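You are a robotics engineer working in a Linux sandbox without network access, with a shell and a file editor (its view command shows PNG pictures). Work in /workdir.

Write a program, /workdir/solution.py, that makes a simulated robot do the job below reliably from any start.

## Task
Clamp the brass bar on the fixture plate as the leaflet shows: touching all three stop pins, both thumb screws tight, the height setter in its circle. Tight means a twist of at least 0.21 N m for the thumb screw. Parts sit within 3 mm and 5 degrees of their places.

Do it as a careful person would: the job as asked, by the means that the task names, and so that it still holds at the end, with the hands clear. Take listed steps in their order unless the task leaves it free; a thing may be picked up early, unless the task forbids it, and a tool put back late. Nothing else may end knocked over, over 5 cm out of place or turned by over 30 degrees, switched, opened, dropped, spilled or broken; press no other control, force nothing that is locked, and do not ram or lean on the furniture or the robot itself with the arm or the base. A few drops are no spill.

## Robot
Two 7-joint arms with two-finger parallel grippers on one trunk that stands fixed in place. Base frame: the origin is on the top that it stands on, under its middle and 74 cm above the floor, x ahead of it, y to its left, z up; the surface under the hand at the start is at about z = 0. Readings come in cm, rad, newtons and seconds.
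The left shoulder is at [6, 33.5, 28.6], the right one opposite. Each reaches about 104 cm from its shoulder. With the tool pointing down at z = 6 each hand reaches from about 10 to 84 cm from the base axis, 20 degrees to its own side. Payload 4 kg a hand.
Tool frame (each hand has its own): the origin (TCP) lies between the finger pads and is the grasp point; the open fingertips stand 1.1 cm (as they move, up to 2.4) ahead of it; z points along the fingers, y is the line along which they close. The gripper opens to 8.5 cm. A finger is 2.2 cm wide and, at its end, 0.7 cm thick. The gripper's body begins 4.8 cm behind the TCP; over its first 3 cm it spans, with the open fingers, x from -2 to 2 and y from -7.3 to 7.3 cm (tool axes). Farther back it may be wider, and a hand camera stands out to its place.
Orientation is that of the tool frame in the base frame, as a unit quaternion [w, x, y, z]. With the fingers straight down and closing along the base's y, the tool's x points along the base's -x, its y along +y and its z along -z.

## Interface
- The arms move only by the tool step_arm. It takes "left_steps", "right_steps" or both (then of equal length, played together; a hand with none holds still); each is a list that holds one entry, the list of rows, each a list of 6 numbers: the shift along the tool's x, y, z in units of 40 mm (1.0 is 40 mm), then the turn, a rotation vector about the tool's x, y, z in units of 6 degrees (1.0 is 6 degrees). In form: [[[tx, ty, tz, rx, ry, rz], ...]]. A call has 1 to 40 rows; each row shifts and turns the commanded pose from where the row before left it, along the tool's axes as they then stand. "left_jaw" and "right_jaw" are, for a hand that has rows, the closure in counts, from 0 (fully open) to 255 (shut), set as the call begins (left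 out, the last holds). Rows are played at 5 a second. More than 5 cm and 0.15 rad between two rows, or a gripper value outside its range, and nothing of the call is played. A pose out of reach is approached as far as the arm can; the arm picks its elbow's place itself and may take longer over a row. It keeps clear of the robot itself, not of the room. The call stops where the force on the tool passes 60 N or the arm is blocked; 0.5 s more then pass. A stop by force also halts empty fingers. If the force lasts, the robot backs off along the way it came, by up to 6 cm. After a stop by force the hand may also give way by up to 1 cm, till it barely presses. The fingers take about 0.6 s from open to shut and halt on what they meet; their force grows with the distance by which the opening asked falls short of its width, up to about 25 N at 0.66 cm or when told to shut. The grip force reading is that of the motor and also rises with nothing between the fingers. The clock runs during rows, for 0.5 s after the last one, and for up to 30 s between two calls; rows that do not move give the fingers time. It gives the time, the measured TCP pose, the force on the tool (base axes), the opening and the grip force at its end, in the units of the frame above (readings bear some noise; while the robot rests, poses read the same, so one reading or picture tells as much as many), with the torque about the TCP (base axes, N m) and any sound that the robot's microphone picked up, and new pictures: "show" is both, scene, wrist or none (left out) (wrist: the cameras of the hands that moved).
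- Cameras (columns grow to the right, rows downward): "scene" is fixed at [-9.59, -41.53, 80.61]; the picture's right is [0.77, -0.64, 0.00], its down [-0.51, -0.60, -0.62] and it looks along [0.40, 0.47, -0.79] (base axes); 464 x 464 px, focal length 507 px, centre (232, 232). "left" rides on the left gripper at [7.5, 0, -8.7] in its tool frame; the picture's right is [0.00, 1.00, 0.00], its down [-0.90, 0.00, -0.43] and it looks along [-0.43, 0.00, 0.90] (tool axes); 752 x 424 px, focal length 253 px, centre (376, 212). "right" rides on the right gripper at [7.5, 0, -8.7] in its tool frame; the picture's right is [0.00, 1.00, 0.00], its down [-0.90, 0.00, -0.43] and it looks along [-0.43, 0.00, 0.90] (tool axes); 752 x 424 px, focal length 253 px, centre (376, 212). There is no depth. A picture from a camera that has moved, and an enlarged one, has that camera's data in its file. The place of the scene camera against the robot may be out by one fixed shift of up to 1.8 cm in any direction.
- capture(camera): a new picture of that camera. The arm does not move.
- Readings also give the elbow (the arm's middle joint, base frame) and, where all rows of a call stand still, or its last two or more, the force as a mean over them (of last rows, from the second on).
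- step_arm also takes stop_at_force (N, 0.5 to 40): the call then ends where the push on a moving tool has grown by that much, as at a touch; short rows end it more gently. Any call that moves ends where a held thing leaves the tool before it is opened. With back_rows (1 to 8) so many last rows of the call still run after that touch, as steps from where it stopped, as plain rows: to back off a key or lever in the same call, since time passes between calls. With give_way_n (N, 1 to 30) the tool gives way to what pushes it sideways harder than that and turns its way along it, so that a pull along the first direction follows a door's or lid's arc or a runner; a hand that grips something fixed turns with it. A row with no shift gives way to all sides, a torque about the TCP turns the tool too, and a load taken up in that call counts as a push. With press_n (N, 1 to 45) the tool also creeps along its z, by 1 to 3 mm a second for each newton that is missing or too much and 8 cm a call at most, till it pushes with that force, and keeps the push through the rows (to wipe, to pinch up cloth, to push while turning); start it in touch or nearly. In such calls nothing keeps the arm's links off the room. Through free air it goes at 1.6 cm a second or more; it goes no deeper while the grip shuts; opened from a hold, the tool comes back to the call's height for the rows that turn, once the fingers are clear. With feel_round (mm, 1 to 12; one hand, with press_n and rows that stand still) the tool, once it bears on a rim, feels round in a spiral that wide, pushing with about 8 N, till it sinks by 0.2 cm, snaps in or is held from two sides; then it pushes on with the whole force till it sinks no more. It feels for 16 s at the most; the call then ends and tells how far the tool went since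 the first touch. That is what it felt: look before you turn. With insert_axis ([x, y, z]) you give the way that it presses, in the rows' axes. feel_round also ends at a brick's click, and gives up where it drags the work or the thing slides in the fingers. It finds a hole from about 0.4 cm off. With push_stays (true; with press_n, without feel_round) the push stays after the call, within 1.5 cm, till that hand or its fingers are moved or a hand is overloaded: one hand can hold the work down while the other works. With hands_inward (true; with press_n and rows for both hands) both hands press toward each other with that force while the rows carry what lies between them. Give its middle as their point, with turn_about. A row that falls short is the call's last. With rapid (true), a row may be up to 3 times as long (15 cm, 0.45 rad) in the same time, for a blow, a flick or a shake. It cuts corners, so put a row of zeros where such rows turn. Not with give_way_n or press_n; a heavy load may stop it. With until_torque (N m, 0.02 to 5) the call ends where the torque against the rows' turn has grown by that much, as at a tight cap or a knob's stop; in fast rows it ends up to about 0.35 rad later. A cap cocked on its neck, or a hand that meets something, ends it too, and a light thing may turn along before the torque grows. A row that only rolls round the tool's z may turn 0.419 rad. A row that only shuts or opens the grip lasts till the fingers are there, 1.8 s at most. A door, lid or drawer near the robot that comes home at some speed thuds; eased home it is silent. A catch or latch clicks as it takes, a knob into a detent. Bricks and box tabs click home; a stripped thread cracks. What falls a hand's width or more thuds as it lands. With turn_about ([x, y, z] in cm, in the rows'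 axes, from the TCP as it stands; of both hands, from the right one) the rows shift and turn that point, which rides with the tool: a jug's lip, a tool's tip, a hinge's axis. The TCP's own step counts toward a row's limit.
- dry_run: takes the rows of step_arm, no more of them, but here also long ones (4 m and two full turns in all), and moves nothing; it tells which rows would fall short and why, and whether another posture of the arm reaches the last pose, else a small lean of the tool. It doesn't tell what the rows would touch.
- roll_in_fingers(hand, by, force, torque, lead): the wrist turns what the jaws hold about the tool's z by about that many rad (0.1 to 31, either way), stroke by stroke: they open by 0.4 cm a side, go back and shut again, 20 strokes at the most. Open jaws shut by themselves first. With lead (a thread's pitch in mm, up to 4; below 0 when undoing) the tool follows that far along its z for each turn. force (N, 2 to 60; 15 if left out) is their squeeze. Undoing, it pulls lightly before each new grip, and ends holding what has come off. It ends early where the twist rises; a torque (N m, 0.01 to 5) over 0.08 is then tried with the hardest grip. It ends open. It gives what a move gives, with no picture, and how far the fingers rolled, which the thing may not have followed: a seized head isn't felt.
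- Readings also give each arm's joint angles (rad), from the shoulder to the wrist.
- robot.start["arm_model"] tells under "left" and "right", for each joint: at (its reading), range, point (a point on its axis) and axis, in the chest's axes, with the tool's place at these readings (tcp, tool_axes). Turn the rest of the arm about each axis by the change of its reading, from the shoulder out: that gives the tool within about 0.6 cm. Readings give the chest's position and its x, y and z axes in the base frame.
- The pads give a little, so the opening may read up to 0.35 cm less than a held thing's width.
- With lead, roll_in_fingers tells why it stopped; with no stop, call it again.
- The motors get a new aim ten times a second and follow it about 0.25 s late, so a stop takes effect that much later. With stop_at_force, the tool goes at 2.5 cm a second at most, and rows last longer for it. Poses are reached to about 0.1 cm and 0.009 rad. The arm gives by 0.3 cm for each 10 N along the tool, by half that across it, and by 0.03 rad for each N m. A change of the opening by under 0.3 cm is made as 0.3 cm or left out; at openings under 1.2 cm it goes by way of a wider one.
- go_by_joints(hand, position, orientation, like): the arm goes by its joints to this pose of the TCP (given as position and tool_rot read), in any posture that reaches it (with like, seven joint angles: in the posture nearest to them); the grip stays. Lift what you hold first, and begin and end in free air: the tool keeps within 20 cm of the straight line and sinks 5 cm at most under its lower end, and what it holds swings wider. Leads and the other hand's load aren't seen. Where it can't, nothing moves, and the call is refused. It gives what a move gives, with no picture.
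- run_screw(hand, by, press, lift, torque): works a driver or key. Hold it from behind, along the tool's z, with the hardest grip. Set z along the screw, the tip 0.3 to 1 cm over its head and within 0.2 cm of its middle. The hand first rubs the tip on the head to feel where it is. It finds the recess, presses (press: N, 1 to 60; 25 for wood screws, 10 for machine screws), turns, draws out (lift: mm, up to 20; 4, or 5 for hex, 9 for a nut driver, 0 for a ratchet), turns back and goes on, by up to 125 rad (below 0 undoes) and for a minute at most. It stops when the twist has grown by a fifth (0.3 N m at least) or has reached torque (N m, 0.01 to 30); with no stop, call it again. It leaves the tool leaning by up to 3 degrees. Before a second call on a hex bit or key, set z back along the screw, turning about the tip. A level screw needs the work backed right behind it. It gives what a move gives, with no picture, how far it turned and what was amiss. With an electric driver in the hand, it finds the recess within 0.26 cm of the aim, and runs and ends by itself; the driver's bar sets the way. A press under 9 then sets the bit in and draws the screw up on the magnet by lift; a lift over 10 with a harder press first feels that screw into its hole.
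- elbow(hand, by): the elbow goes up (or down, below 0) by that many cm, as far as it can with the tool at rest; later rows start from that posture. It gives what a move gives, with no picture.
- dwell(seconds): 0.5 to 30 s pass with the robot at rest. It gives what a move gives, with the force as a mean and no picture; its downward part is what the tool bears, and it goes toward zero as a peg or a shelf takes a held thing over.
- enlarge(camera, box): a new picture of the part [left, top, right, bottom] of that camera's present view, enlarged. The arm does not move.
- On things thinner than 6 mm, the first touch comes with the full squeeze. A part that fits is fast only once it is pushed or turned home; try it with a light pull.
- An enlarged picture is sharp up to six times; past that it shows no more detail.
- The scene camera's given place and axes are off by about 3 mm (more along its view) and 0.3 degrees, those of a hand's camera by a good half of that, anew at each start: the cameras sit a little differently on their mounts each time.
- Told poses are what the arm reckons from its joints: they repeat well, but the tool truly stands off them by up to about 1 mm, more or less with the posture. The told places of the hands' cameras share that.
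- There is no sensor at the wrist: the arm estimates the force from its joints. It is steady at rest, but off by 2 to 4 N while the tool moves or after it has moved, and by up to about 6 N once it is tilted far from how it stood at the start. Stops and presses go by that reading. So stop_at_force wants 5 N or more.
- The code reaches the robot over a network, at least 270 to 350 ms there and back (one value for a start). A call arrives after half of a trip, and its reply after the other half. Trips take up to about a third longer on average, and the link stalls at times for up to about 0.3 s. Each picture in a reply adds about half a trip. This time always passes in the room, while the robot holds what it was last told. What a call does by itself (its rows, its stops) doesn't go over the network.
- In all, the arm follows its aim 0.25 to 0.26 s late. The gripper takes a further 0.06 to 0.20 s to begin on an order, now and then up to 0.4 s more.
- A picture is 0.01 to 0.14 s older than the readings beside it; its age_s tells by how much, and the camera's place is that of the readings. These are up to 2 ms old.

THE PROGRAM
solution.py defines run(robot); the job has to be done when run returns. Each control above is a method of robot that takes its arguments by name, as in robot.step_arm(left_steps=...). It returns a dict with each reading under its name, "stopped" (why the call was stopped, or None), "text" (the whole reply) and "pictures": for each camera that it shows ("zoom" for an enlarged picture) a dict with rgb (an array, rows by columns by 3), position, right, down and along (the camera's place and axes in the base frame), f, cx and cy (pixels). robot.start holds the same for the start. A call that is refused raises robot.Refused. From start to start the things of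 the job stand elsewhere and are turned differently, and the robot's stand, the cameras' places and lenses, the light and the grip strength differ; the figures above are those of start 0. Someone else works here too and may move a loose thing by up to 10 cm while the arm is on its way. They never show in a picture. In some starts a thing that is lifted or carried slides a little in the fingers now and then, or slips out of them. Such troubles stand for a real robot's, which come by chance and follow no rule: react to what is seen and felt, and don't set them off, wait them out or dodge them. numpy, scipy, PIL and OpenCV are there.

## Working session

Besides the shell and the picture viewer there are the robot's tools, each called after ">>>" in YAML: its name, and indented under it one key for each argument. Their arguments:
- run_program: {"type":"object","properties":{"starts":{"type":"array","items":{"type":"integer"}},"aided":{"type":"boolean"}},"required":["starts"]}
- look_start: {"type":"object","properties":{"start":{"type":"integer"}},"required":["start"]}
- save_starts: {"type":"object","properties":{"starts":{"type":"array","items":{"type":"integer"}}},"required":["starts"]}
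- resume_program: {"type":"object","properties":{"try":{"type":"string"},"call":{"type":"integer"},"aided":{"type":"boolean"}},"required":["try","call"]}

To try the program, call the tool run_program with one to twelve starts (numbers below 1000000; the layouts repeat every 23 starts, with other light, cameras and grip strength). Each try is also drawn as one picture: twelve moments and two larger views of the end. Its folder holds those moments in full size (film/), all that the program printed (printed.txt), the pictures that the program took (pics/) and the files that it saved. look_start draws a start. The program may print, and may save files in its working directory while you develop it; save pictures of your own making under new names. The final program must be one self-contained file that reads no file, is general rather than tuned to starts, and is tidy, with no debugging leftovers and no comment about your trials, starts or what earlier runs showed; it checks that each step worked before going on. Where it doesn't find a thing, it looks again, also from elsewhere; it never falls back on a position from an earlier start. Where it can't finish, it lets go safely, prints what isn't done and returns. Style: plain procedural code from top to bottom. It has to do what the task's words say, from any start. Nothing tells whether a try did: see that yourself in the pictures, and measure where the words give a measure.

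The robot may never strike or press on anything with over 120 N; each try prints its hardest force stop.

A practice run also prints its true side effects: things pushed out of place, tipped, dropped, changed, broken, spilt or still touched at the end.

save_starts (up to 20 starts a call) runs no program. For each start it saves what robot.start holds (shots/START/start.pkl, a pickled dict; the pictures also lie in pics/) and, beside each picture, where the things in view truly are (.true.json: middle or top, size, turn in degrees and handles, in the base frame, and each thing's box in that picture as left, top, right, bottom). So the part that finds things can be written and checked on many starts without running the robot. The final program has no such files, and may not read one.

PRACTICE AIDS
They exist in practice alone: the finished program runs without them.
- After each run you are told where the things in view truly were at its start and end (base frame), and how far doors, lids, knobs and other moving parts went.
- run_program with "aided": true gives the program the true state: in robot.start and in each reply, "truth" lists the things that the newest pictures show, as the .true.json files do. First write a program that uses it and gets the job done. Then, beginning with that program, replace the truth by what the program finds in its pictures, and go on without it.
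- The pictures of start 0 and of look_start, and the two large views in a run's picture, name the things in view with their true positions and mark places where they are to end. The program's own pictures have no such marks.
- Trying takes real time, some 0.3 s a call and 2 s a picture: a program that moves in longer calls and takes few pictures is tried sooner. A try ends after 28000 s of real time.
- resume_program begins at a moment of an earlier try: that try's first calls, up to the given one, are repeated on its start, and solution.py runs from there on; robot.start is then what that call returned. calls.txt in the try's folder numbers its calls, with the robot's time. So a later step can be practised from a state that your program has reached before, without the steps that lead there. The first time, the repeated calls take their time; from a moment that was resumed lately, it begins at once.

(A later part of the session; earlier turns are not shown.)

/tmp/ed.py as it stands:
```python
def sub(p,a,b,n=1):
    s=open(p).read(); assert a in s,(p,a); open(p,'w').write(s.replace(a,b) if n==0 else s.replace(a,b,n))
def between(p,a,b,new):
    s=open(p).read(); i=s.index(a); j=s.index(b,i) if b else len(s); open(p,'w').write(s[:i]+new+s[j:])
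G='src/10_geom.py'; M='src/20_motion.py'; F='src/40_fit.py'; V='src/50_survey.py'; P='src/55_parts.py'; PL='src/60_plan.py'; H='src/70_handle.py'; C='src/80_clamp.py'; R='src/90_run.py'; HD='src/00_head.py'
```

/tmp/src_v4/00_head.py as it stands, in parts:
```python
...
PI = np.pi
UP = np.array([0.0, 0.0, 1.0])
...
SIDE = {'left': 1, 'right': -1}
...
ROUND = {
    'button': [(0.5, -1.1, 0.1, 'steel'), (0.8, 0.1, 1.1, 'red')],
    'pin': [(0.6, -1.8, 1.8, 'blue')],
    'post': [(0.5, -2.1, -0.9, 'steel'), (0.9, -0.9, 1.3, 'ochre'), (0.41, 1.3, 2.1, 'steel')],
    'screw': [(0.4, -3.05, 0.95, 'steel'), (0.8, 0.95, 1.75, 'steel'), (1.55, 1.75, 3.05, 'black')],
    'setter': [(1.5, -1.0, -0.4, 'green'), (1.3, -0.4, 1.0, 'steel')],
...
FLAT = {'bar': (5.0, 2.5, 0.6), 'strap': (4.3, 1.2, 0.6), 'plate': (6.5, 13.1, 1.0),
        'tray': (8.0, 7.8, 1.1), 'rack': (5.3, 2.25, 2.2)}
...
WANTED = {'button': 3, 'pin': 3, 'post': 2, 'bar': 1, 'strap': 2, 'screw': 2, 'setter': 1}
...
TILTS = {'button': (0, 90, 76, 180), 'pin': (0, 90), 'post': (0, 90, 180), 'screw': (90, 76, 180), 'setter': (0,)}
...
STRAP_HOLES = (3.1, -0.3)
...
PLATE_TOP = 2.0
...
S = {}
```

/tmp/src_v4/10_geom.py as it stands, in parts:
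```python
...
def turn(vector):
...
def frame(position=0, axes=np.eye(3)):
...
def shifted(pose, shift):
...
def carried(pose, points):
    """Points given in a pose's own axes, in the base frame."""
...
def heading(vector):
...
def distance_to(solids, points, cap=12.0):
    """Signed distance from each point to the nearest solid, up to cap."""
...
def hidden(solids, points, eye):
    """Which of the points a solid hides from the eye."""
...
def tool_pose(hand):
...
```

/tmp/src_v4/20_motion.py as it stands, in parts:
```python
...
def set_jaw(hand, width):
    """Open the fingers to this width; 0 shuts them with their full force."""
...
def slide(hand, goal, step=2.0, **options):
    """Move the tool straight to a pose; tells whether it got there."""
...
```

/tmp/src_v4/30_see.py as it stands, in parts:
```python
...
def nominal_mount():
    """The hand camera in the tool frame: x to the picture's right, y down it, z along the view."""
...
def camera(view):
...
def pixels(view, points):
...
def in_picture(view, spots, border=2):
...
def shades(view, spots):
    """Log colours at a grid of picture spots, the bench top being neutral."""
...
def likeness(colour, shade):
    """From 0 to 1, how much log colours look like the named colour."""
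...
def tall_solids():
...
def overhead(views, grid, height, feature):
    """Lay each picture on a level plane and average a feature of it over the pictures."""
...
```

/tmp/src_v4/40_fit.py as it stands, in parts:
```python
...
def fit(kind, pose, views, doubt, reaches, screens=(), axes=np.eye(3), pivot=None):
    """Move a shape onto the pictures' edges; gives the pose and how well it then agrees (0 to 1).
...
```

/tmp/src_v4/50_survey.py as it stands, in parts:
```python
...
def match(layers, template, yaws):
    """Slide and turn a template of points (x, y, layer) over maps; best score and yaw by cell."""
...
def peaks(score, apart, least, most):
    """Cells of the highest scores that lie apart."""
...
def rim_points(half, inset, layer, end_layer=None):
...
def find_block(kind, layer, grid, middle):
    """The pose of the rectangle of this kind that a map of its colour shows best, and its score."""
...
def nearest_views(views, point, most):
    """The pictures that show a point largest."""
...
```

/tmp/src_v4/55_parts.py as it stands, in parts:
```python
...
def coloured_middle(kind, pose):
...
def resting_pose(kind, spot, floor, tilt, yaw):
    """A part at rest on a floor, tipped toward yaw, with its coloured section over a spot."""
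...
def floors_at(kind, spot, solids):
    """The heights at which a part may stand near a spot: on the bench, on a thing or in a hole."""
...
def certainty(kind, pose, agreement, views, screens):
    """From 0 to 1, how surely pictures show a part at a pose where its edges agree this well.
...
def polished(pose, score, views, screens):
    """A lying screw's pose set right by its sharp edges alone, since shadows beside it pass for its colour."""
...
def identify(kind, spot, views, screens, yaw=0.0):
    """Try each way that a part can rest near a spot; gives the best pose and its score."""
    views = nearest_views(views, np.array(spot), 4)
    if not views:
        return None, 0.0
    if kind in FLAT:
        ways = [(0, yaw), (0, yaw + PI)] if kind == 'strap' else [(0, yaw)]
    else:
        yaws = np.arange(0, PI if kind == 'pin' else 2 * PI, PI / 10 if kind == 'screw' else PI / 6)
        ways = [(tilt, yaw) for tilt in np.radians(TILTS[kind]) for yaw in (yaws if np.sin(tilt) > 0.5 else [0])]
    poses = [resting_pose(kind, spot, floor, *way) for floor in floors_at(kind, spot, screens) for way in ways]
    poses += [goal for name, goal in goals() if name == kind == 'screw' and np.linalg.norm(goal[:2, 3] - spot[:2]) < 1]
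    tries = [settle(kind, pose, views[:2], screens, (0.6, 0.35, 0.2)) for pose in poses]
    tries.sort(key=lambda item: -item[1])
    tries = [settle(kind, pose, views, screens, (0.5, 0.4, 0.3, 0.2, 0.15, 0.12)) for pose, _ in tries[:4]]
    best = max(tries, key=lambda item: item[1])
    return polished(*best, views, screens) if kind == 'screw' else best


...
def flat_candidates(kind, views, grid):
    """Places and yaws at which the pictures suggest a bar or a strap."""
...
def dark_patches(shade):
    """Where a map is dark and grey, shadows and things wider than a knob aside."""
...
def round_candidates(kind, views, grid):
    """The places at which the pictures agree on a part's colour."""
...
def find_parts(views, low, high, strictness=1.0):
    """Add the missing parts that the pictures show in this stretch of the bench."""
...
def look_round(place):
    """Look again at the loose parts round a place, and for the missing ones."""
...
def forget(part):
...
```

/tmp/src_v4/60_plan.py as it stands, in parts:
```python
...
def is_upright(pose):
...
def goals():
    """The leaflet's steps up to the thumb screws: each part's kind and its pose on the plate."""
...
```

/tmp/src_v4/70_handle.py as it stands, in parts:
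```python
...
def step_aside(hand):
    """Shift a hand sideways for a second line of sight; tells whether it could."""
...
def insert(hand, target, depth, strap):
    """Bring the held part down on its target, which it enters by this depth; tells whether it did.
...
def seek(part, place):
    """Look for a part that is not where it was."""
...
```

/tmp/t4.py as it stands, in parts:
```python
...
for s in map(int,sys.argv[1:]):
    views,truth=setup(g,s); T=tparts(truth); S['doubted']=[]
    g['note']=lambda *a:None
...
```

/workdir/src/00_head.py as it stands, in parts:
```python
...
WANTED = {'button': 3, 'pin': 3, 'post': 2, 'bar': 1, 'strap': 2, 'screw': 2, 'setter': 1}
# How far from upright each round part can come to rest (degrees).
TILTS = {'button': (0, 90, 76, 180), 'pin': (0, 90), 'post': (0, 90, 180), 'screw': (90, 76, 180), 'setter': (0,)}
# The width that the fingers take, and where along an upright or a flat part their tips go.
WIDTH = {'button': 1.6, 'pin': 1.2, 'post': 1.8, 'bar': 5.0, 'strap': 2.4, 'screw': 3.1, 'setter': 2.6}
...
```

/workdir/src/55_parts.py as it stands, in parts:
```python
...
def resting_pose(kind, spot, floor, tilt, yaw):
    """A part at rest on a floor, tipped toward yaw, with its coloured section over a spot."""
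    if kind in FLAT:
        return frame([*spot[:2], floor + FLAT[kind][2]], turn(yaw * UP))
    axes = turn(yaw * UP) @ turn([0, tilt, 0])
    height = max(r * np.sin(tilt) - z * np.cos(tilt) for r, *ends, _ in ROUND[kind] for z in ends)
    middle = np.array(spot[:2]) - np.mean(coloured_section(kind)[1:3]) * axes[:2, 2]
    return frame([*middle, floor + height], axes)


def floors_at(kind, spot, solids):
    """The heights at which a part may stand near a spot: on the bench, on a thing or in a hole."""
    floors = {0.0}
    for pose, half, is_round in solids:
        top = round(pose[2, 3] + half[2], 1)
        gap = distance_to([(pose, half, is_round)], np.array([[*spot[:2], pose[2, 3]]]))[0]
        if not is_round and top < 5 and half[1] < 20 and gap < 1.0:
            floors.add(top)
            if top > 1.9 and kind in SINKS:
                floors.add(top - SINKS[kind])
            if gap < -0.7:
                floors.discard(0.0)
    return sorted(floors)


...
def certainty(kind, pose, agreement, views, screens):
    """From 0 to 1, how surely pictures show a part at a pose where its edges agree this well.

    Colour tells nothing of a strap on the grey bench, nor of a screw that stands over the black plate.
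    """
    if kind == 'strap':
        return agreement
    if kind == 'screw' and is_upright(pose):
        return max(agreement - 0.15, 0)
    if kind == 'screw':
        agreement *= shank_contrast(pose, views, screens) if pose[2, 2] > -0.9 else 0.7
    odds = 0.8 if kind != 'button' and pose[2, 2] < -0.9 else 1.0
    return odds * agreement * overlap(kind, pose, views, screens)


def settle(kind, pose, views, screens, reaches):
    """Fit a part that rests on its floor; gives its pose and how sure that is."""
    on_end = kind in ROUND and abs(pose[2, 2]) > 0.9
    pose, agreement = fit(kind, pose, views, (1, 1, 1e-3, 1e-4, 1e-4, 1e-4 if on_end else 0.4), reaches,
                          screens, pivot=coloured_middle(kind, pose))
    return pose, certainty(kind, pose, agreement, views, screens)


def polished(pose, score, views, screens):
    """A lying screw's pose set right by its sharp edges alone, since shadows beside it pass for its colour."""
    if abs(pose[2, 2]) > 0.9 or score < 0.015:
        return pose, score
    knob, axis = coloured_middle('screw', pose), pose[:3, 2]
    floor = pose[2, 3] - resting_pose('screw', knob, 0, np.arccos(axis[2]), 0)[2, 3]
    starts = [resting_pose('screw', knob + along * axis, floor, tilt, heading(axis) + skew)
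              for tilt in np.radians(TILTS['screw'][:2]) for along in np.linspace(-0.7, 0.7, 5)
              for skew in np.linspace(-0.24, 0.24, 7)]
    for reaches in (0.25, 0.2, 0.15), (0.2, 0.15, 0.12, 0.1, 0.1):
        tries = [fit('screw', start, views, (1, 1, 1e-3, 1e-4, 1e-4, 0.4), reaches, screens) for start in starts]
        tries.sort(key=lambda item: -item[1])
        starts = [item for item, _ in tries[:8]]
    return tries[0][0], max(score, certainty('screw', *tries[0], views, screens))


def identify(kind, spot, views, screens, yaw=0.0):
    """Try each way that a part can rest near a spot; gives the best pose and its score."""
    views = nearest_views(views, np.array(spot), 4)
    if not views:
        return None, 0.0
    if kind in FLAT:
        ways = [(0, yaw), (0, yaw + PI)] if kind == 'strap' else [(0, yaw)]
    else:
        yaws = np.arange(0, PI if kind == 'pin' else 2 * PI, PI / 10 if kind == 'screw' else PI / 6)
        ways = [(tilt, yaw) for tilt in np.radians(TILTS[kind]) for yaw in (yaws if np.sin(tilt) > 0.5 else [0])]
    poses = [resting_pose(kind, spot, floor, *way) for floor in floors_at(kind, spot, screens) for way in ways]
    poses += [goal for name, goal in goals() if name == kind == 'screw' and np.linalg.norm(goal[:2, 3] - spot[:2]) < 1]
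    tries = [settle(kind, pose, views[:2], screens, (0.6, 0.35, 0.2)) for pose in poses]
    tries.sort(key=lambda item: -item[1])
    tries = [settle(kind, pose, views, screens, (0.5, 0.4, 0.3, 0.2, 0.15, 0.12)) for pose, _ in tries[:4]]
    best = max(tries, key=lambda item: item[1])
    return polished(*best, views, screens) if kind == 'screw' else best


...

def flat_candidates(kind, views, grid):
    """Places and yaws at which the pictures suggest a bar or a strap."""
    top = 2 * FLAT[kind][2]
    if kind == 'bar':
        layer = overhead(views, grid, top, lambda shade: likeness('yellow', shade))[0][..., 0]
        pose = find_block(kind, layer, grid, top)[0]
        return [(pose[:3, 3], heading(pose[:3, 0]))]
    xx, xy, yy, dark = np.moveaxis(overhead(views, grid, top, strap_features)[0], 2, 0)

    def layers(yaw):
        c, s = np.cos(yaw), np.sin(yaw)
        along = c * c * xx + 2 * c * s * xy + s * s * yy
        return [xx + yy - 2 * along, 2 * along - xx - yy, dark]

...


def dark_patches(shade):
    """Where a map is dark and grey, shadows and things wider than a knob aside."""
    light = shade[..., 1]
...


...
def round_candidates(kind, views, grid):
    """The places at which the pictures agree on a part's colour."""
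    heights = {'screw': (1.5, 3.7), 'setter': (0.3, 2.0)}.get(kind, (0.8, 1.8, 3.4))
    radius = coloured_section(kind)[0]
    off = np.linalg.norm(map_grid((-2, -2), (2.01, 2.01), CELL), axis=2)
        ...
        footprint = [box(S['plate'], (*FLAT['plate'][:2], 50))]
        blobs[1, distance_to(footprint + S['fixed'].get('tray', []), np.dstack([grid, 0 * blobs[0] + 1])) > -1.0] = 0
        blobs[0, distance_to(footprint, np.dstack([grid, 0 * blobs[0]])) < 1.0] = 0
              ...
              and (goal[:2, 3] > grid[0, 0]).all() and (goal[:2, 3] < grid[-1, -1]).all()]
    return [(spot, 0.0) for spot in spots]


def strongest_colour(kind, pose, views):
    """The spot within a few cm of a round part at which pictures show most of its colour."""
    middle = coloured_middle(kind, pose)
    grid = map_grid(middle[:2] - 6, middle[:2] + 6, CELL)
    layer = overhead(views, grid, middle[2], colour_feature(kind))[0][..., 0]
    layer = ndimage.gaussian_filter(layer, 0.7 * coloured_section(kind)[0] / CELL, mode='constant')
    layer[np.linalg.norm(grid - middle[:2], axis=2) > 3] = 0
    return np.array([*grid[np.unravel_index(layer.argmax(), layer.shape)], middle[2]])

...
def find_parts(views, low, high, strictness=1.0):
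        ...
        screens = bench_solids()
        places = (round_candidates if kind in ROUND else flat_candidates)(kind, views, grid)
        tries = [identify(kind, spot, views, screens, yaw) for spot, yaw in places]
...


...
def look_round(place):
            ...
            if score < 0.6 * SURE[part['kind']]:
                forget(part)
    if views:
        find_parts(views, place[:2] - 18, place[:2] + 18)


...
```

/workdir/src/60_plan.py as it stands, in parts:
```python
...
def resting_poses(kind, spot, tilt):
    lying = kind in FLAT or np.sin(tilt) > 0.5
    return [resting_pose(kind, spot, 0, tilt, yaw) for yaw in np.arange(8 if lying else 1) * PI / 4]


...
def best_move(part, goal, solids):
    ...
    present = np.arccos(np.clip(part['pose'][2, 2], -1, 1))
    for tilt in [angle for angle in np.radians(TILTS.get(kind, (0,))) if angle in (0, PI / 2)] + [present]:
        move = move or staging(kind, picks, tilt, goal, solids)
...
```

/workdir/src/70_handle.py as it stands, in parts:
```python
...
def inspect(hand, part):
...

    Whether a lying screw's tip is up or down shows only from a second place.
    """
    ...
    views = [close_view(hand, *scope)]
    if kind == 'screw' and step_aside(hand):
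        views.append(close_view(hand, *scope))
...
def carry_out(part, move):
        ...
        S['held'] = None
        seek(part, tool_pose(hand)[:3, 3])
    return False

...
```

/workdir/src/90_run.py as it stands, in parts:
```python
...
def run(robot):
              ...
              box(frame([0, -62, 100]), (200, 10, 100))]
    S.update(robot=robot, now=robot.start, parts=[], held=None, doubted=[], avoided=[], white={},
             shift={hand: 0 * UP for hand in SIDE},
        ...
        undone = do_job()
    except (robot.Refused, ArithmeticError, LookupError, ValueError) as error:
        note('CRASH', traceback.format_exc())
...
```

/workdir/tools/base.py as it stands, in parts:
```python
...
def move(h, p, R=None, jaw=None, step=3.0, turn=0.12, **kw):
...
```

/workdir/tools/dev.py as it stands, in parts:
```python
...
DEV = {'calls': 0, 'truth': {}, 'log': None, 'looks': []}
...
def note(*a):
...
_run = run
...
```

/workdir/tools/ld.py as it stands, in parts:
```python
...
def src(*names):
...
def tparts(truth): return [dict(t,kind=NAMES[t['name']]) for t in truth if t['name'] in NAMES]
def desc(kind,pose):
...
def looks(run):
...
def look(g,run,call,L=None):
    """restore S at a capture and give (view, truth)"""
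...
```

```bash
cd /workdir && cat > /tmp/e20.py <<'E'
exec(open('/tmp/ed.py').read())
sub(HD,"""# The width that the fingers take""","""FALLEN_TILTS = {'screw': (0,), 'setter': (98, 180), 'bar': (13, -13), 'strap': (17, -17, 32, -32)}
# The width that the fingers take""")
sub(HD,"# How far from upright each round part can come to rest (degrees).","# How far from upright each part comes to rest (degrees), and how else it may after a fall.")
sub(HD,"""TILTS = {'button': (0, 90, 76, 180), 'pin': (0, 90), 'post': (0, 90, 180), 'screw': (90, 76, 180), 'setter': (0,)}""",
"""TILTS = {'button': (0, 90, 76, 180), 'pin': (0, 90), 'post': (0, 90, 180), 'screw': (90, 76, 180),
         'setter': (0,), 'bar': (0,), 'strap': (0,)}""")
sub(P,"""    if kind in FLAT:
        return frame([*spot[:2], floor + FLAT[kind][2]], turn(yaw * UP))
    axes = turn(yaw * UP) @ turn([0, tilt, 0])
""","""    axes = turn(yaw * UP) @ turn([0, tilt, 0])
    if kind in FLAT:
        return frame([*spot[:2], floor + np.abs(axes[2]) @ FLAT[kind]], axes)
""")
sub(P,"""    floors = {0.0}
    for pose, half, is_round in solids:
        top = round(pose[2, 3] + half[2], 1)
        gap = distance_to([(pose, half, is_round)], np.array([[*spot[:2], pose[2, 3]]]))[0]
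        if not is_round and top < 5 and half[1] < 20 and gap < 1.0:
            floors.add(top)
""","""    floors = {0.0}
    for pose, half, is_round in solids:
        top = round(pose[2, 3] + half[2], 1)
        gap = distance_to([(pose, half, is_round)], np.array([[*spot[:2], pose[2, 3]]]))[0]
        bears = gap < 1.0 and not is_round or kind == 'bar' and gap < 3.0 and top > PLATE_TOP + 0.5
        if bears and top < (5.5 if kind in S['lost'] else 5) and half[1] < 20:
            floors.add(top)
""")
between(P,"def settle(","def polished(",'''def is_propped(kind, pose):
    """Whether a bar or a strap lies on or against something, so that it may lie at any slant."""
    return kind in FLAT and pose[2, 3] > FLAT[kind][2] + 0.1


def brightness(pose, views, screens):
    """From 0 to 1, how much of a strap's top shows as light grey."""
    top, found = carried(pose, np.array([[x, y, 0.6] for x in range(-4, 5) for y in (-0.8, 0.8)])), [0.0] * 3
    for view in views:
        spots = pixels(view, top)
        shown = in_picture(view, spots) & ~hidden(screens + view['screens'], top, camera(view)[:3, 3])
        shade = shades(view, spots[None])[0][shown]
        found += list(likeness('steel', shade) - likeness('black', shade))
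    return np.mean(found)


def settle(kind, pose, views, screens, reaches):
    """Fit a part that rests on its floor; gives its pose and how sure that is."""
    on_end, propped = kind in ROUND and abs(pose[2, 2]) > 0.9, is_propped(kind, pose)
    rise, slant = (0.4, 0.1) if propped and len(views) > 1 else (1e-3, 1e-4)
    pose, agreement = fit(kind, pose, views, (1, 1, rise, slant, slant, 1e-4 if on_end else 0.4), reaches,
                          screens, pivot=coloured_middle(kind, pose))
    if kind == 'strap' and propped:
        agreement *= brightness(pose, views, screens)
    return pose, certainty(kind, pose, agreement, views, screens)


''')
between(P,"def identify(","    poses += [goal for",'''def resting_ways(kind, yaw, may_lean):
    """The tilts and yaws at which a part may rest; a flat one's yaw is known but for a half turn."""
    fallen = kind in S['lost'] and (kind in ROUND or may_lean)
    tilts = np.radians(TILTS[kind] + FALLEN_TILTS.get(kind, ()) * fallen)
    if kind in FLAT:
        return list(itertools.product(tilts, (yaw, yaw + PI) if kind == 'strap' else (yaw,)))
    yaws = np.arange(0, PI if kind == 'pin' else 2 * PI, PI / 10 if kind == 'screw' else PI / 6)
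    return [(tilt, yaw) for tilt in tilts for yaw in (yaws if np.sin(tilt) > 0.5 else [0])]


def identify(kind, spot, views, screens, yaw=0.0):
    """Try each way that a part can rest near a spot; gives the best pose and its score."""
    views = nearest_views(views, np.array(spot), 4)
    if not views:
        return None, 0.0
    ways = resting_ways(kind, yaw, len(views) > 1 and distance_to(screens, np.array([[*spot[:2], 1]]))[0] < 4)
    poses = [resting_pose(kind, spot, floor, *way) for floor in floors_at(kind, spot, screens) for way in ways]
''')
between(P,"def flat_candidates(","def dark_patches(",'''def flat_candidates(kind, views, grid, top):
    """Places and yaws at which the pictures suggest a bar or a strap with its top at this height."""
    if kind == 'bar':
        layer = overhead(views, grid, top, lambda shade: likeness('yellow', shade))[0][..., 0]
        pose = find_block(kind, layer, grid, top)[0]
        return [(pose[:3, 3], heading(pose[:3, 0]))]
    xx, xy, yy, dark = np.moveaxis(overhead(views, grid, top, strap_features)[0], 2, 0)

    def layers(yaw):
        c, s = np.cos(yaw), np.sin(yaw)
        along = c * c * xx + 2 * c * s * xy + s * s * yy
        return [xx + yy - 2 * along, 2 * along - xx - yy, dark]

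    template = rim_points(FLAT[kind], 0, 0, 1) + [(x, 0, 2) for x in STRAP_HOLES] * 7
    score, yaw = match(layers, template, np.radians(np.arange(-180, 180, 5)))
    fixtures = [solid for name in ('plate', 'tray', 'rack') for solid in S['fixed'].get(name, [])]
    apart = distance_to(fixtures, np.dstack([grid, 0 * score + 1]))
    score[(apart < 0.8) if top < PLATE_TOP else (apart > 4)] = 0
    score[distance_to(tall_solids(), np.dstack([grid, 0 * score + top])) < 0.8] = 0
    return [(np.array([*grid[cell], top]), yaw[cell]) for cell in peaks(score, 2.0, 0.25, 5)]


''')
sub(P,"""    heights = {'screw': (1.5, 3.7), 'setter': (0.3, 2.0)}.get(kind, (0.8, 1.8, 3.4))
""","""    heights = {'screw': (1.5, 3.7), 'setter': (0.3, 2.4)}.get(kind, (0.8, 1.8, 3.4))
    heights += {'screw': (5.8,), 'setter': (1.5, 3.6, 4.6, 5.8)}.get(kind, ()) * (kind in S['lost'])
""")
sub(P,"""        blobs[1, distance_to(footprint""","""        blobs[1:, distance_to(footprint""")
sub(P,"""    return [(spot, 0.0) for spot in spots]

""","""    return [(spot, 0.0) for spot in spots]


def candidates(kind, views, grid):
    \"\"\"The places and yaws at which to try a part. One that fell may lie on a thing, or right where it fell.\"\"\"
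    if kind in FLAT:
        tops = (1.2, 3.2, 4.8) if kind in S['lost'] else (1.2,)
        return [place for top in tops for place in flat_candidates(kind, views, grid, top)]
    return round_candidates(kind, views, grid) + [(S['lost'][name], 0.0) for name in S['lost'] if name == kind]

""")
sub(P,"places = (round_candidates if kind in ROUND else flat_candidates)(kind, views, grid)","places = candidates(kind, views, grid)")
sub(H,"""    forget(part)
    look_round(place * [1, 1, 0])""","""    forget(part)
    S['lost'][part['kind']] = place * [1, 1, 0]
    look_round(place * [1, 1, 0])""")
sub(H,"""        seek(part, tool_pose(hand)[:3, 3])
    return False""","""        seek(part, (tool_pose(hand) @ S['grip'])[:3, 3])
    return False""")
sub(H,"""    Whether a lying screw's tip is up or down shows only from a second place.""","""    Whether a lying screw's tip is up or down, or how a propped part slants, shows only from a second place.""")
sub(H,"if kind == 'screw' and step_aside(hand):","if (kind == 'screw' or is_propped(kind, part['pose'])) and step_aside(hand):")
sub(PL,"TILTS.get(kind, (0,))","TILTS[kind]")
sub(PL,"""    return [resting_pose(kind, spot, 0, tilt, yaw) for yaw in np.arange(8 if lying else 1) * PI / 4]""",
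"""    return [resting_pose(kind, spot, 0, tilt * (kind in ROUND), yaw) for yaw in np.arange(8 if lying else 1) * PI / 4]""")
between(R,"    S.update(robot","    try:","""    S.update(robot=robot, now=robot.start, parts=[], held=None, lost={}, doubted=[], avoided=[], white={},
             fixed={'unseen': unseen}, bench=(np.array([0, -48.0]), np.array([62, 50.0])),
             shift={hand: 0 * UP for hand in SIDE}, mount={hand: nominal_mount() for hand in SIDE})
""")
E
python3 /tmp/e20.py && cat > /tmp/u20.py <<'E'
import sys,time; sys.path.insert(0,'tools')
from ld import *
g=src(); g['note']=lambda *a:print('  ',a[1],[(desc(a[1],p),s) for p,s in sorted(a[2],key=lambda x:-x[1])[:6]]) if a[0]=='tries' else None; globals().update(g)
import re
for run in sys.argv[1:]:
    L=looks(run); lines=open(f'runs/{run}/log.txt').read().splitlines()
    for i,l in enumerate(lines):
        if 'TESTDROP' in l:
            kind=l.split()[3]; c=int(l.split()[0])
            lr=next(x for x in lines[i:] if 'look round' in x); place=np.array([float(x) for x in re.findall(r'-?\d+\.\d+',lr.split('round')[1])])
            cs=[k for k in sorted(L) if k>c][:2]
            vs=[look(g,run,k,L) for k in cs]; views=[v for v,_ in vs]
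            S['lost']={kind:(tool_pose(S['holder'])*0+np.eye(4))[:3,3]+place}
            T={tuple(t['centre']):t for _,tr in vs for t in tparts(tr or []) if t['kind']==kind}
            print(run,c,kind,place,[(t['centre'],t['tilt'],t['yaw']) for t in T.values() if np.linalg.norm(np.array(t['centre'])-place)<15])
            t0=time.time(); n=len(S['parts']); find_parts(views,place[:2]-18,place[:2]+18)
            print('   ->',[desc(p['kind'],p['pose']) for p in S['parts'][n:]],'%.0fs'%(time.time()-t0),flush=True)
E
(timeout 550 python3 /tmp/u20.py 029_start82 029_start83 029_start84 029_start85 > /tmp/o1 2>&1 & timeout 550 python3 /tmp/u20.py 029_start89 029_start88 029_start86 029_start87 > /tmp/o2 2>&1; wait); cat /tmp/o1 /tmp/o2 | cut -c1-330
```

```text
029_start82 204 post [24.02  7.31  0.  ] [([35.1, 9.2, 0.9], 90, 30.0), ([26.2, 9.1, 0.9], 90, 99.0)]
   post [('post(26.6,9.1,0.9) t90 y2', np.float64(0.34)), ('post(34.5,8.7,0.9) t90 y137', np.float64(0.11))]
   -> ['post(26.6,9.1,0.9) t90 y2'] 3s
029_start82 543 screw [28.64  2.62  0.  ] [([28.3, 3.5, 5.1], 0, -104.0)]
   screw [('screw(26.0,-13.5,5.0) t0 y-118', 0.39), ('screw(28.3,3.2,5.0) t0 y131', 0.29), ('screw(28.9,1.1,5.1) t0 y67', 0.13), ('screw(22.7,-16.7,3.1) t76 y-85', np.float64(0.08)), ('screw(28.9,-7.1,3.1) t76 y-116', np.float64(0.07)), ('screw(22.6,-8.1,3.6) t90 y82', np.float64(0.06))]
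   -> ['screw(28.3,3.2,5.0) t0 y131'] 48s
029_start83 59 button [ 32.02 -15.56   0.  ] [([33.6, -16.2, 2.8], 90, 64.0), ([41.5, -8.0, 0.8], 90, 88.0)]
   button [('button(41.5,-8.2,0.8) t76 y177', np.float64(0.47)), ('button(33.5,-16.2,2.8) t90 y153', np.float64(0.46)), ('button(29.3,-17.7,2.8) t76 y-179', np.float64(0.06)), ('button(30.3,-24.8,1.6) t90 y175', np.float64(0.06))]
   -> ['button(33.5,-16.2,2.8) t90 y153'] 7s
029_start83 567 setter [ 32.62 -21.65   0.  ] [([32.7, -21.7, 5.2], 0, 21.0)]
   setter [('setter(32.7,-21.7,5.2) t0 y1', np.float64(0.29)), ('setter(32.7,-21.7,5.2) t0 y-4', np.float64(0.29))]
   -> ['setter(32.7,-21.7,5.2) t0 y1'] 2s
029_start84 59 button [32.87 -6.66  0.  ] [([32.8, -6.6, 3.1], 0, -129.0)]
   button [('button(32.8,-6.6,3.0) t0 y-113', np.float64(0.4)), ('button(32.8,-6.6,3.0) t0 y-121', np.float64(0.4)), ('button(44.9,3.8,1.1) t0 y-127', np.float64(0.24)), ('button(45.1,4.2,0.8) t90 y-110', np.float64(0.14)), ('button(29.4,-7.3,2.7) t76 y126', np.float64(0.12)), ('button(30.5,-14.8,2.7) t90 y-140', np.float64(0.09
   -> ['button(32.8,-6.6,3.0) t0 y-113'] 3s
029_start84 242 bar [30.52 -8.64  0.  ] [([30.1, -8.5, 4.0], 15, 77.0)]
Traceback (most recent call last):
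  File "/tmp/u20.py", line 16, in <module>
    t0=time.time(); n=len(S['parts']); find_parts(views,place[:2]-18,place[:2]+18)
                                       ~~~~~~~~~~^^^^^^^^^^^^^^^^^^^^^^^^^^^^^^^^^
  File "/workdir/src/55_parts.py", line 288, in find_parts
    tries = [identify(kind, spot, views, screens, yaw) for spot, yaw in places]
             ~~~~~~~~^^^^^^^^^^^^^^^^^^^^^^^^^^^^^^^^^
  File "/workdir/src/55_parts.py", line 171, in identify
    ways = resting_ways(kind, yaw, len(views) > 1 and distance_to(screens, np.array([[*spot[:2], 1]]))[0] < 4)
  File "/workdir/src/55_parts.py", line 159, in resting_ways
    tilts = np.radians(TILTS[kind] + FALLEN_TILTS.get(kind, ()) * fallen)
                                     ~~~~~~~~~~~~~~~~~~~~~~~~~~~^~~~~~~~
TypeError: can't multiply sequence by non-int of type 'numpy.bool'
029_start89 183 pin [32.58 13.65  0.  ] [([32.5, 13.8, 3.8], 0, 168.0)]
   pin [('pin(32.5,13.7,3.8) t0 y-131', np.float64(0.46)), ('pin(32.5,13.7,3.8) t0 y-130', np.float64(0.46)), ('pin(31.2,13.8,2.6) t90 y171', np.float64(0.13)), ('pin(32.5,14.9,2.6) t90 y-89', np.float64(0.07))]
   -> ['pin(32.5,13.7,3.8) t0 y-131'] 2s
029_start89 345 strap [31.72 -0.45  0.  ] [([33.1, -0.2, 2.6], 0, -33.0)]
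Traceback (most recent call last):
  File "/tmp/u20.py", line 16, in <module>
    t0=time.time(); n=len(S['parts']); find_parts(views,place[:2]-18,place[:2]+18)
                                       ~~~~~~~~~~^^^^^^^^^^^^^^^^^^^^^^^^^^^^^^^^^
  File "/workdir/src/55_parts.py", line 288, in find_parts
    tries = [identify(kind, spot, views, screens, yaw) for spot, yaw in places]
             ~~~~~~~~^^^^^^^^^^^^^^^^^^^^^^^^^^^^^^^^^
  File "/workdir/src/55_parts.py", line 171, in identify
    ways = resting_ways(kind, yaw, len(views) > 1 and distance_to(screens, np.array([[*spot[:2], 1]]))[0] < 4)
  File "/workdir/src/55_parts.py", line 159, in resting_ways
    tilts = np.radians(TILTS[kind] + FALLEN_TILTS.get(kind, ()) * fallen)
                                     ~~~~~~~~~~~~~~~~~~~~~~~~~~~^~~~~~~~
TypeError: can't multiply sequence by non-int of type 'numpy.bool'
```

```bash
cd /workdir && cat > /tmp/e21.py <<'E'
exec(open('/tmp/ed.py').read())
sub(P,"    tilts = np.radians(TILTS[kind] + FALLEN_TILTS.get(kind, ()) * fallen)","    tilts = np.radians(TILTS[kind] + (FALLEN_TILTS.get(kind, ()) if fallen else ()))")
sub(P,"""    heights += {'screw': (5.8,), 'setter': (1.5, 3.6, 4.6, 5.8)}.get(kind, ()) * (kind in S['lost'])
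""","""    if kind in S['lost']:
        heights += {'screw': (5.8,), 'setter': (1.5, 3.6, 4.6, 5.8)}.get(kind, ())
""")
E
python3 /tmp/e21.py; sed -i 's/(desc(a\[1\],p),s)/desc("",p)+" %.2f"%s/' /tmp/u20.py
(timeout 570 python3 /tmp/u20.py 029_start84 029_start85 029_start87 > /tmp/o1 2>&1 & timeout 570 python3 /tmp/u20.py 029_start89 029_start88 029_start86  > /tmp/o2 2>&1; wait); cat /tmp/o1 /tmp/o2 | cut -c1-300
```

```text
029_start84 59 button [32.87 -6.66  0.  ] [([32.8, -6.6, 3.1], 0, -129.0)]
   button ['(32.8,-6.6,3.0) t0 y-113 0.40', '(32.8,-6.6,3.0) t0 y-121 0.40', '(44.9,3.8,1.1) t0 y-127 0.24', '(45.1,4.2,0.8) t90 y-110 0.14', '(29.4,-7.3,2.7) t76 y126 0.12', '(30.5,-14.8,2.7) t90 y-140 0.09']
   -> ['button(32.8,-6.6,3.0) t0 y-113'] 3s
029_start84 242 bar [30.52 -8.64  0.  ] [([30.1, -8.5, 4.0], 15, 77.0)]
   bar ['(30.1,-8.5,3.9) t15 y97 0.59', '(30.1,-8.5,3.9) t15 y97 0.59', '(30.1,-8.5,3.9) t15 y97 0.59']
   -> ['bar(30.1,-8.5,3.9) t15 y77'] 1s
029_start85 57 button [34.37  1.95  0.  ] [([23.3, 11.5, 1.1], 0, 36.0), ([34.1, 1.9, 1.9], 0, -170.0)]
   button ['(23.3,11.6,1.1) t0 y109 0.61', '(34.1,2.0,1.9) t0 y-170 0.59', '(34.1,2.0,1.9) t0 y170 0.59', '(44.1,-13.3,1.1) t0 y-124 0.32', '(44.3,-13.7,0.8) t90 y94 0.11']
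   -> ['button(34.1,2.0,1.9) t0 y170'] 5s
029_start85 300 strap [32.23 -7.25  0.  ] [([43.5, -10.7, 0.6], 0, -132.0)]
   strap ['(43.4,-10.6,0.6) t0 y-36 0.44', '(41.6,-12.7,0.6) t0 y-30 0.33', '(27.5,-0.4,3.7) t7 y-3 0.28', '(45.7,-8.0,0.6) t0 y-48 0.27', '(27.4,-0.4,4.2) t15 y120 0.24', '(44.0,-22.0,0.6) t0 y147 0.18']
   -> ['strap(43.4,-10.6,0.6) t0 y-132'] 3s
029_start85 363 screw [32.37 -6.42  0.  ] []
   screw ['(47.5,-7.5,1.5) t90 y-0 0.26', '(49.0,-8.0,3.0) t0 y-148 0.13', '(48.6,-7.9,3.0) t0 y-138 0.10', '(47.8,-7.9,3.1) t0 y161 0.09', '(33.2,-6.3,5.0) t0 y18 0.07', '(48.5,-7.2,3.0) t0 y-124 0.06']
   -> ['screw(47.5,-7.5,1.5) t90 y-0'] 52s
029_start85 389 screw [ 31.03 -11.48   0.  ] [([30.8, -10.3, 8.5], 0, -70.0)]
   screw ['(30.9,-10.3,8.4) t0 y74 0.32', '(47.5,-7.8,1.5) t90 y-1 0.18', '(47.5,-7.9,1.6) t90 y9 0.16', '(30.7,-8.7,5.1) t0 y-51 0.06', '(31.6,-14.5,5.1) t0 y-104 0.05']
   -> ['screw(30.9,-10.3,8.4) t0 y74'] 47s
029_start87 58 button [28.55 -2.37  0.  ] [([28.6, -2.3, 3.1], 0, -28.0)]
   button ['(13.9,-16.3,1.1) t0 y107 0.49', '(28.6,-2.4,3.1) t0 y170 0.38', '(28.6,-2.4,3.1) t0 y-167 0.38', '(13.7,13.9,0.8) t76 y-152 0.30', '(25.2,-2.9,1.6) t76 y-30 0.10', '(26.9,-2.0,1.6) t76 y98 0.08']
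   -> ['button(28.6,-2.4,3.1) t0 y-167'] 5s
029_start87 272 bar [27.27 -5.39  0.  ] [([23.5, -7.9, 3.4], 9, 60.0)]
   bar ['(23.5,-8.0,3.4) t9 y14 0.48', '(23.5,-8.0,3.4) t8 y12 0.48', '(23.5,-8.0,3.4) t8 y12 0.48']
   -> ['bar(23.5,-8.0,3.4) t9 y60'] 1s
029_start87 387 screw [ 23.7  -13.13   0.  ] [([38.3, -15.8, 1.6], 90, -32.0), ([23.7, -14.1, 5.1], 0, 88.0)]
   screw ['(23.6,-14.1,5.0) t0 y-4 0.30', '(38.0,-16.3,1.5) t90 y-28 0.21', '(23.1,-16.4,5.0) t0 y155 0.09', '(23.6,-13.1,5.1) t0 y78 0.08', '(23.9,-15.9,3.1) t76 y-74 0.07', '(25.1,-13.8,3.6) t90 y56 0.06']
   -> ['screw(23.6,-14.1,5.0) t0 y-4'] 40s
029_start87 466 screw [25.35  3.86  0.  ] []
   screw ['(26.0,-13.6,5.0) t0 y100 0.31', '(9.6,2.9,1.1) t76 y175 0.26', '(23.1,-8.7,5.1) t0 y160 0.10', '(21.2,-3.4,3.1) t76 y-107 0.08', '(25.3,-0.4,3.1) t76 y-17 0.08', '(23.3,-12.4,5.1) t0 y124 0.08']
   -> ['screw(9.6,2.9,1.1) t76 y175'] 58s
029_start89 183 pin [32.58 13.65  0.  ] [([32.5, 13.8, 3.8], 0, 168.0)]
   pin ['(32.5,13.7,3.8) t0 y-131 0.46', '(32.5,13.7,3.8) t0 y-130 0.46', '(31.2,13.8,2.6) t90 y171 0.13', '(32.5,14.9,2.6) t90 y-89 0.07']
   -> ['pin(32.5,13.7,3.8) t0 y-131'] 2s
029_start89 345 strap [31.72 -0.45  0.  ] [([33.1, -0.2, 2.6], 0, -33.0)]
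   strap ['(33.1,-0.1,2.6) t4 y59 0.49', '(33.1,-0.1,2.6) t3 y59 0.49', '(35.5,-1.6,2.6) t9 y58 0.37', '(35.5,-1.6,2.6) t5 y46 0.36', '(38.0,0.5,2.5) t8 y52 0.20', '(13.8,5.2,0.6) t0 y155 0.16']
   -> ['strap(33.1,-0.1,2.6) t3 y-33'] 3s
029_start88 345 strap [ 27.51 -16.23   0.  ] [([40.5, -14.1, 0.6], 180, -34.0)]
   strap ['(40.5,-14.1,0.6) t0 y140 0.50', '(13.0,-23.4,0.6) t0 y-141 0.46', '(42.8,-15.7,0.6) t0 y73 0.44', '(22.6,-6.7,3.6) t8 y24 0.30', '(11.9,-21.2,1.8) t0 y29 0.29', '(21.7,-6.0,2.9) t28 y-132 0.27']
   -> ['strap(40.5,-14.1,0.6) t0 y-34'] 3s
029_start88 472 screw [28.99  2.09  0.  ] [([28.2, 0.9, 5.1], 0, 47.0)]
   screw ['(28.4,0.9,5.0) t0 y59 0.38', '(26.0,-13.6,4.9) t0 y-165 0.36', '(28.9,-1.1,3.5) t90 y-85 0.09', '(28.9,-7.1,3.0) t76 y-125 0.07', '(24.1,-12.8,5.0) t0 y149 0.07', '(28.5,0.3,3.5) t90 y-93 0.07']
   -> ['screw(28.4,0.9,5.0) t0 y59'] 64s
029_start86 297 strap [26.98  4.    0.  ] [([35.5, -6.7, 0.6], 180, -108.0)]
   strap ['(35.5,-6.6,0.6) t0 y-13 0.43', '(34.6,-9.2,0.6) t0 y-47 0.36', '(36.5,-3.3,0.6) t0 y-7 0.25', '(31.6,-8.5,0.6) t0 y146 0.21', '(22.3,15.3,5.3) t32 y-89 0.20', '(22.3,13.2,5.0) t33 y-98 0.20']
   -> ['strap(35.5,-6.6,0.6) t0 y-108'] 4s
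029_start86 397 screw [28.51  4.96  0.  ] [([27.6, 3.9, 5.1], 4, 60.0)]
   screw ['(27.0,0.6,5.0) t0 y-176 0.09']
   -> ['screw(27.0,0.6,5.0) t0 y-176'] 60s
029_start86 518 screw [24.86 21.84  0.  ] []
   screw ['(26.0,6.6,5.0) t0 y83 0.27', '(9.1,26.2,1.5) t90 y132 0.17', '(22.2,10.9,5.0) t0 y-10 0.06', '(24.4,30.0,5.2) t0 y-153 0.06', '(24.5,6.6,5.3) t76 y-57 0.05', '(22.6,13.9,3.6) t90 y92 0.05']
   -> ['screw(9.1,26.2,1.5) t90 y132'] 63s
```

```bash
cd /workdir && grep -h "seated screw" runs/02[789]_*/log.txt | awk '{for(i=1;i<=NF;i++) if($i=="TRUE") print $(i-1), $(i+3)}' | sort -n | awk '{printf "%s(%s) ",$1,$2}' | cut -c1-900; echo; cat > /tmp/e22.py <<'E'
exec(open('/tmp/ed.py').read())
sub(P,"return max(agreement - 0.15, 0)","return max(agreement - 0.22, 0)")
sub(P,"agreement *= brightness(pose, views, screens)","agreement *= 0.8 * brightness(pose, views, screens)")
sub(P,"""    poses += [goal for name, goal in goals() if name == kind == 'screw'""","""    poses += [shifted(pose, turn(angle * UP)[:, 0]) for pose in poses for angle in np.arange(6) * PI / 3
              if kind == 'screw' and is_upright(pose)]
    poses += [goal for name, goal in goals() if name == kind == 'screw'""")
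sub(PL,"for tilt in [angle for angle in np.radians(TILTS[kind]) if angle in (0, PI / 2)] + [present]:","for tilt in [0] * (kind != 'screw') + [PI / 2] * (kind in ROUND) + [present]:")
sub(R,"except (robot.Refused, ArithmeticError, LookupError, ValueError) as error:","except (robot.Refused, ArithmeticError, LookupError, TypeError, ValueError, cv2.error) as error:")
E
python3 /tmp/e22.py; sed -i "s/S\['doubted'\]=\[\]/S['doubted']=[]; S['lost']={}/" /tmp/t4.py; (timeout 570 python3 /tmp/u20.py 029_start86 > /tmp/o1 2>&1 & timeout 300 python3 /tmp/t4.py 0 1 2 > /tmp/o2 2>&1; wait); cat /tmp/o1 /tmp/o2 | cut -c1-300
```

```text
0(5.0]) 0(5.0]) 0(5.0]) 0(5.0]) 0(5.0]) 0(5.0]) 0(5.0]) 0(5.0]) 0(5.0]) 0(5.0]) 0(5.0]) 0(5.0]) 0(5.0]) 0(5.0]) 0(5.0]) 0(5.0]) 0.04(5.0]) 0.06(5.0]) 0.06(5.0]) 0.06(5.0]) 0.07(5.0]) 0.07(5.0]) 0.08(5.0]) 0.08(5.0]) 0.08(5.0]) 0.09(5.0]) 0.09(5.0]) 0.09(5.0]) 0.09(5.0]) 0.10(5.0]) 0.10(5.0]) 0.10(5.0]) 0.11(5.0]) 0.11(5.0]) 0.11(5.0]) 0.11(5.0]) 0.11(5.0]) 0.11(5.0]) 0.12(5.0]) 0.12(5.0]) 0.12(5.0]) 0.12(5.0]) 0.12(5.0]) 0.12(5.0]) 0.12(5.0]) 0.12(5.0]) 0.13(5.0]) 0.13(5.0]) 0.13(5.0]) 0.13(5.0]) 0.13(5.0]) 0.13(5.0]) 0.13(5.0]) 0.14(5.0]) 0.14(5.0]) 0.14(5.0]) 0.14(5.0]) 0.14(5.0]) 0.14(5.0]) 0.14(5.0]) 0.14(5.0]) 0.15(5.0]) 0.15(5.0]) 0.15(5.0]) 0.15(5.0]) 0.15(5.0]) 0.15(5.0]) 0.15(5.0]) 0.15(5.0]) 0.15(5.0]) 0.15(5.0]) 0.16(5.0]) 0.16(5.0]) 0.16(5.0]) 0.16(5.0]) 0.17(5.0]) 0.17(5.0]) 0.17(5.0]) 0.17(5.0]) 0.17(5.0]) 0.17(5.0]) 0.17(5.0]) 0.17(5.0]) 0.18(5.0]) 0.18(5.0]) 0.18(5.0]) 0.

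029_start86 297 strap [26.98  4.    0.  ] [([35.5, -6.7, 0.6], 180, -108.0)]
   strap ['(35.5,-6.6,0.6) t0 y-13 0.43', '(34.6,-9.2,0.6) t0 y-47 0.36', '(36.5,-3.3,0.6) t0 y-7 0.25', '(31.6,-8.5,0.6) t0 y146 0.21', '(14.7,-14.0,0.6) t0 y-13 0.18', '(22.3,15.3,5.3) t32 y-89 0.16']
   -> ['strap(35.5,-6.6,0.6) t0 y-108'] 4s
029_start86 397 screw [28.51  4.96  0.  ] [([27.6, 3.9, 5.1], 4, 60.0)]
   screw ['(27.5,3.8,5.0) t0 y-15 0.21', '(27.5,3.6,5.1) t0 y-127 0.17', '(26.5,3.3,1.6) t90 y107 0.07', '(27.2,3.1,5.1) t0 y-78 0.05']
   -> ['screw(27.5,3.8,5.0) t0 y-15'] 55s
029_start86 518 screw [24.86 21.84  0.  ] []
   screw ['(26.0,6.6,5.0) t0 y83 0.20', '(9.1,26.2,1.5) t90 y132 0.17', '(24.5,6.6,5.3) t76 y-57 0.05', '(22.6,13.9,3.6) t90 y92 0.05']
   -> ['screw(9.1,26.2,1.5) t90 y132'] 72s
0 49s but 35/07 pin 35/00 pos 28/00 bar 38/00 str 46/10 scr 19/00 set 21/00 ['button[35.8, 4.4, 0.7] t75 e0.8 got t0']
1 86s but 44/10 pin 38/09 pos 30/00 bar 36/00 str 47/10 scr 22/00 set 16/00 
2 50s but 50/06 pin 49/11 pos 33/00 bar 43/00 str 46/08 scr 18/00 set 24/00 
```

```bash
cd /workdir && cat > /tmp/e23.py <<'E'
exec(open('/tmp/ed.py').read())
sub(P,"return max(agreement - 0.22, 0)","return max(agreement - 0.15, 0)")
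sub(P,"""    best = max(tries, key=lambda item: item[1])
    return polished""","""    tries = [(pose, score - 0.07 * (kind == 'screw' and is_upright(pose))) for pose, score in tries]
    best = max(tries, key=lambda item: item[1])
    return polished""")
E
python3 /tmp/e23.py; cat > /tmp/stress.py <<'E'


_install = install
def install(part, move):
    rng, plan_ = DEV['rng'], DEV['drops']
    if plan_.get(part['kind'], 0) > 0 and rng.random() < (0.6 if WANTED[part['kind']] > 1 else 1):
        plan_[part['kind']] -= 1
        hand = move['hand']
        r = 3.5 if part['kind'] == 'setter' else 2.5
        off = np.array([*rng.uniform(-r, r, 2), rng.uniform(-2.0, 1.0)])
        slide(hand, shifted(tool_pose(hand), off), 1.0, stop_at_force=8)
        set_jaw(hand, move['open'] + 1); slide(hand, shifted(tool_pose(hand), 3 * UP)); set_jaw(hand, 0)
        note('TESTDROP', part['kind'], off)
        return False
    return _install(part, move)
def dev_main(robot):
    rng = DEV['rng'] = np.random.default_rng(int(abs(robot.start['left_position'][0]) * 100 + abs(robot.start['right_position'][1]) * 1000))
    DEV['drops'] = {'screw': 1, 'strap': 1, 'setter': 1, rng.choice(['bar', 'bar', 'pin', 'post']): 1}
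    _run(robot)
E
./build.sh dev /tmp/stress.py; sed -n '/^def identify/,/^def strap_features/p' src/55_parts.py
```

```text
2113 solution.py
def identify(kind, spot, views, screens, yaw=0.0):
    """Try each way that a part can rest near a spot; gives the best pose and its score."""
    views = nearest_views(views, np.array(spot), 4)
    if not views:
        return None, 0.0
    ways = resting_ways(kind, yaw, len(views) > 1 and distance_to(screens, np.array([[*spot[:2], 1]]))[0] < 4)
    poses = [resting_pose(kind, spot, floor, *way) for floor in floors_at(kind, spot, screens) for way in ways]
    poses += [shifted(pose, turn(angle * UP)[:, 0]) for pose in poses for angle in np.arange(6) * PI / 3
              if kind == 'screw' and is_upright(pose)]
    poses += [goal for name, goal in goals() if name == kind == 'screw' and np.linalg.norm(goal[:2, 3] - spot[:2]) < 1]
    tries = [settle(kind, pose, views[:2], screens, (0.6, 0.35, 0.2)) for pose in poses]
    tries.sort(key=lambda item: -item[1])
    tries = [settle(kind, pose, views, screens, (0.5, 0.4, 0.3, 0.2, 0.15, 0.12)) for pose, _ in tries[:4]]
    tries = [(pose, score - 0.07 * (kind == 'screw' and is_upright(pose))) for pose, score in tries]
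    best = max(tries, key=lambda item: item[1])
    return polished(*best, views, screens) if kind == 'screw' else best


def strap_features(shade):
```

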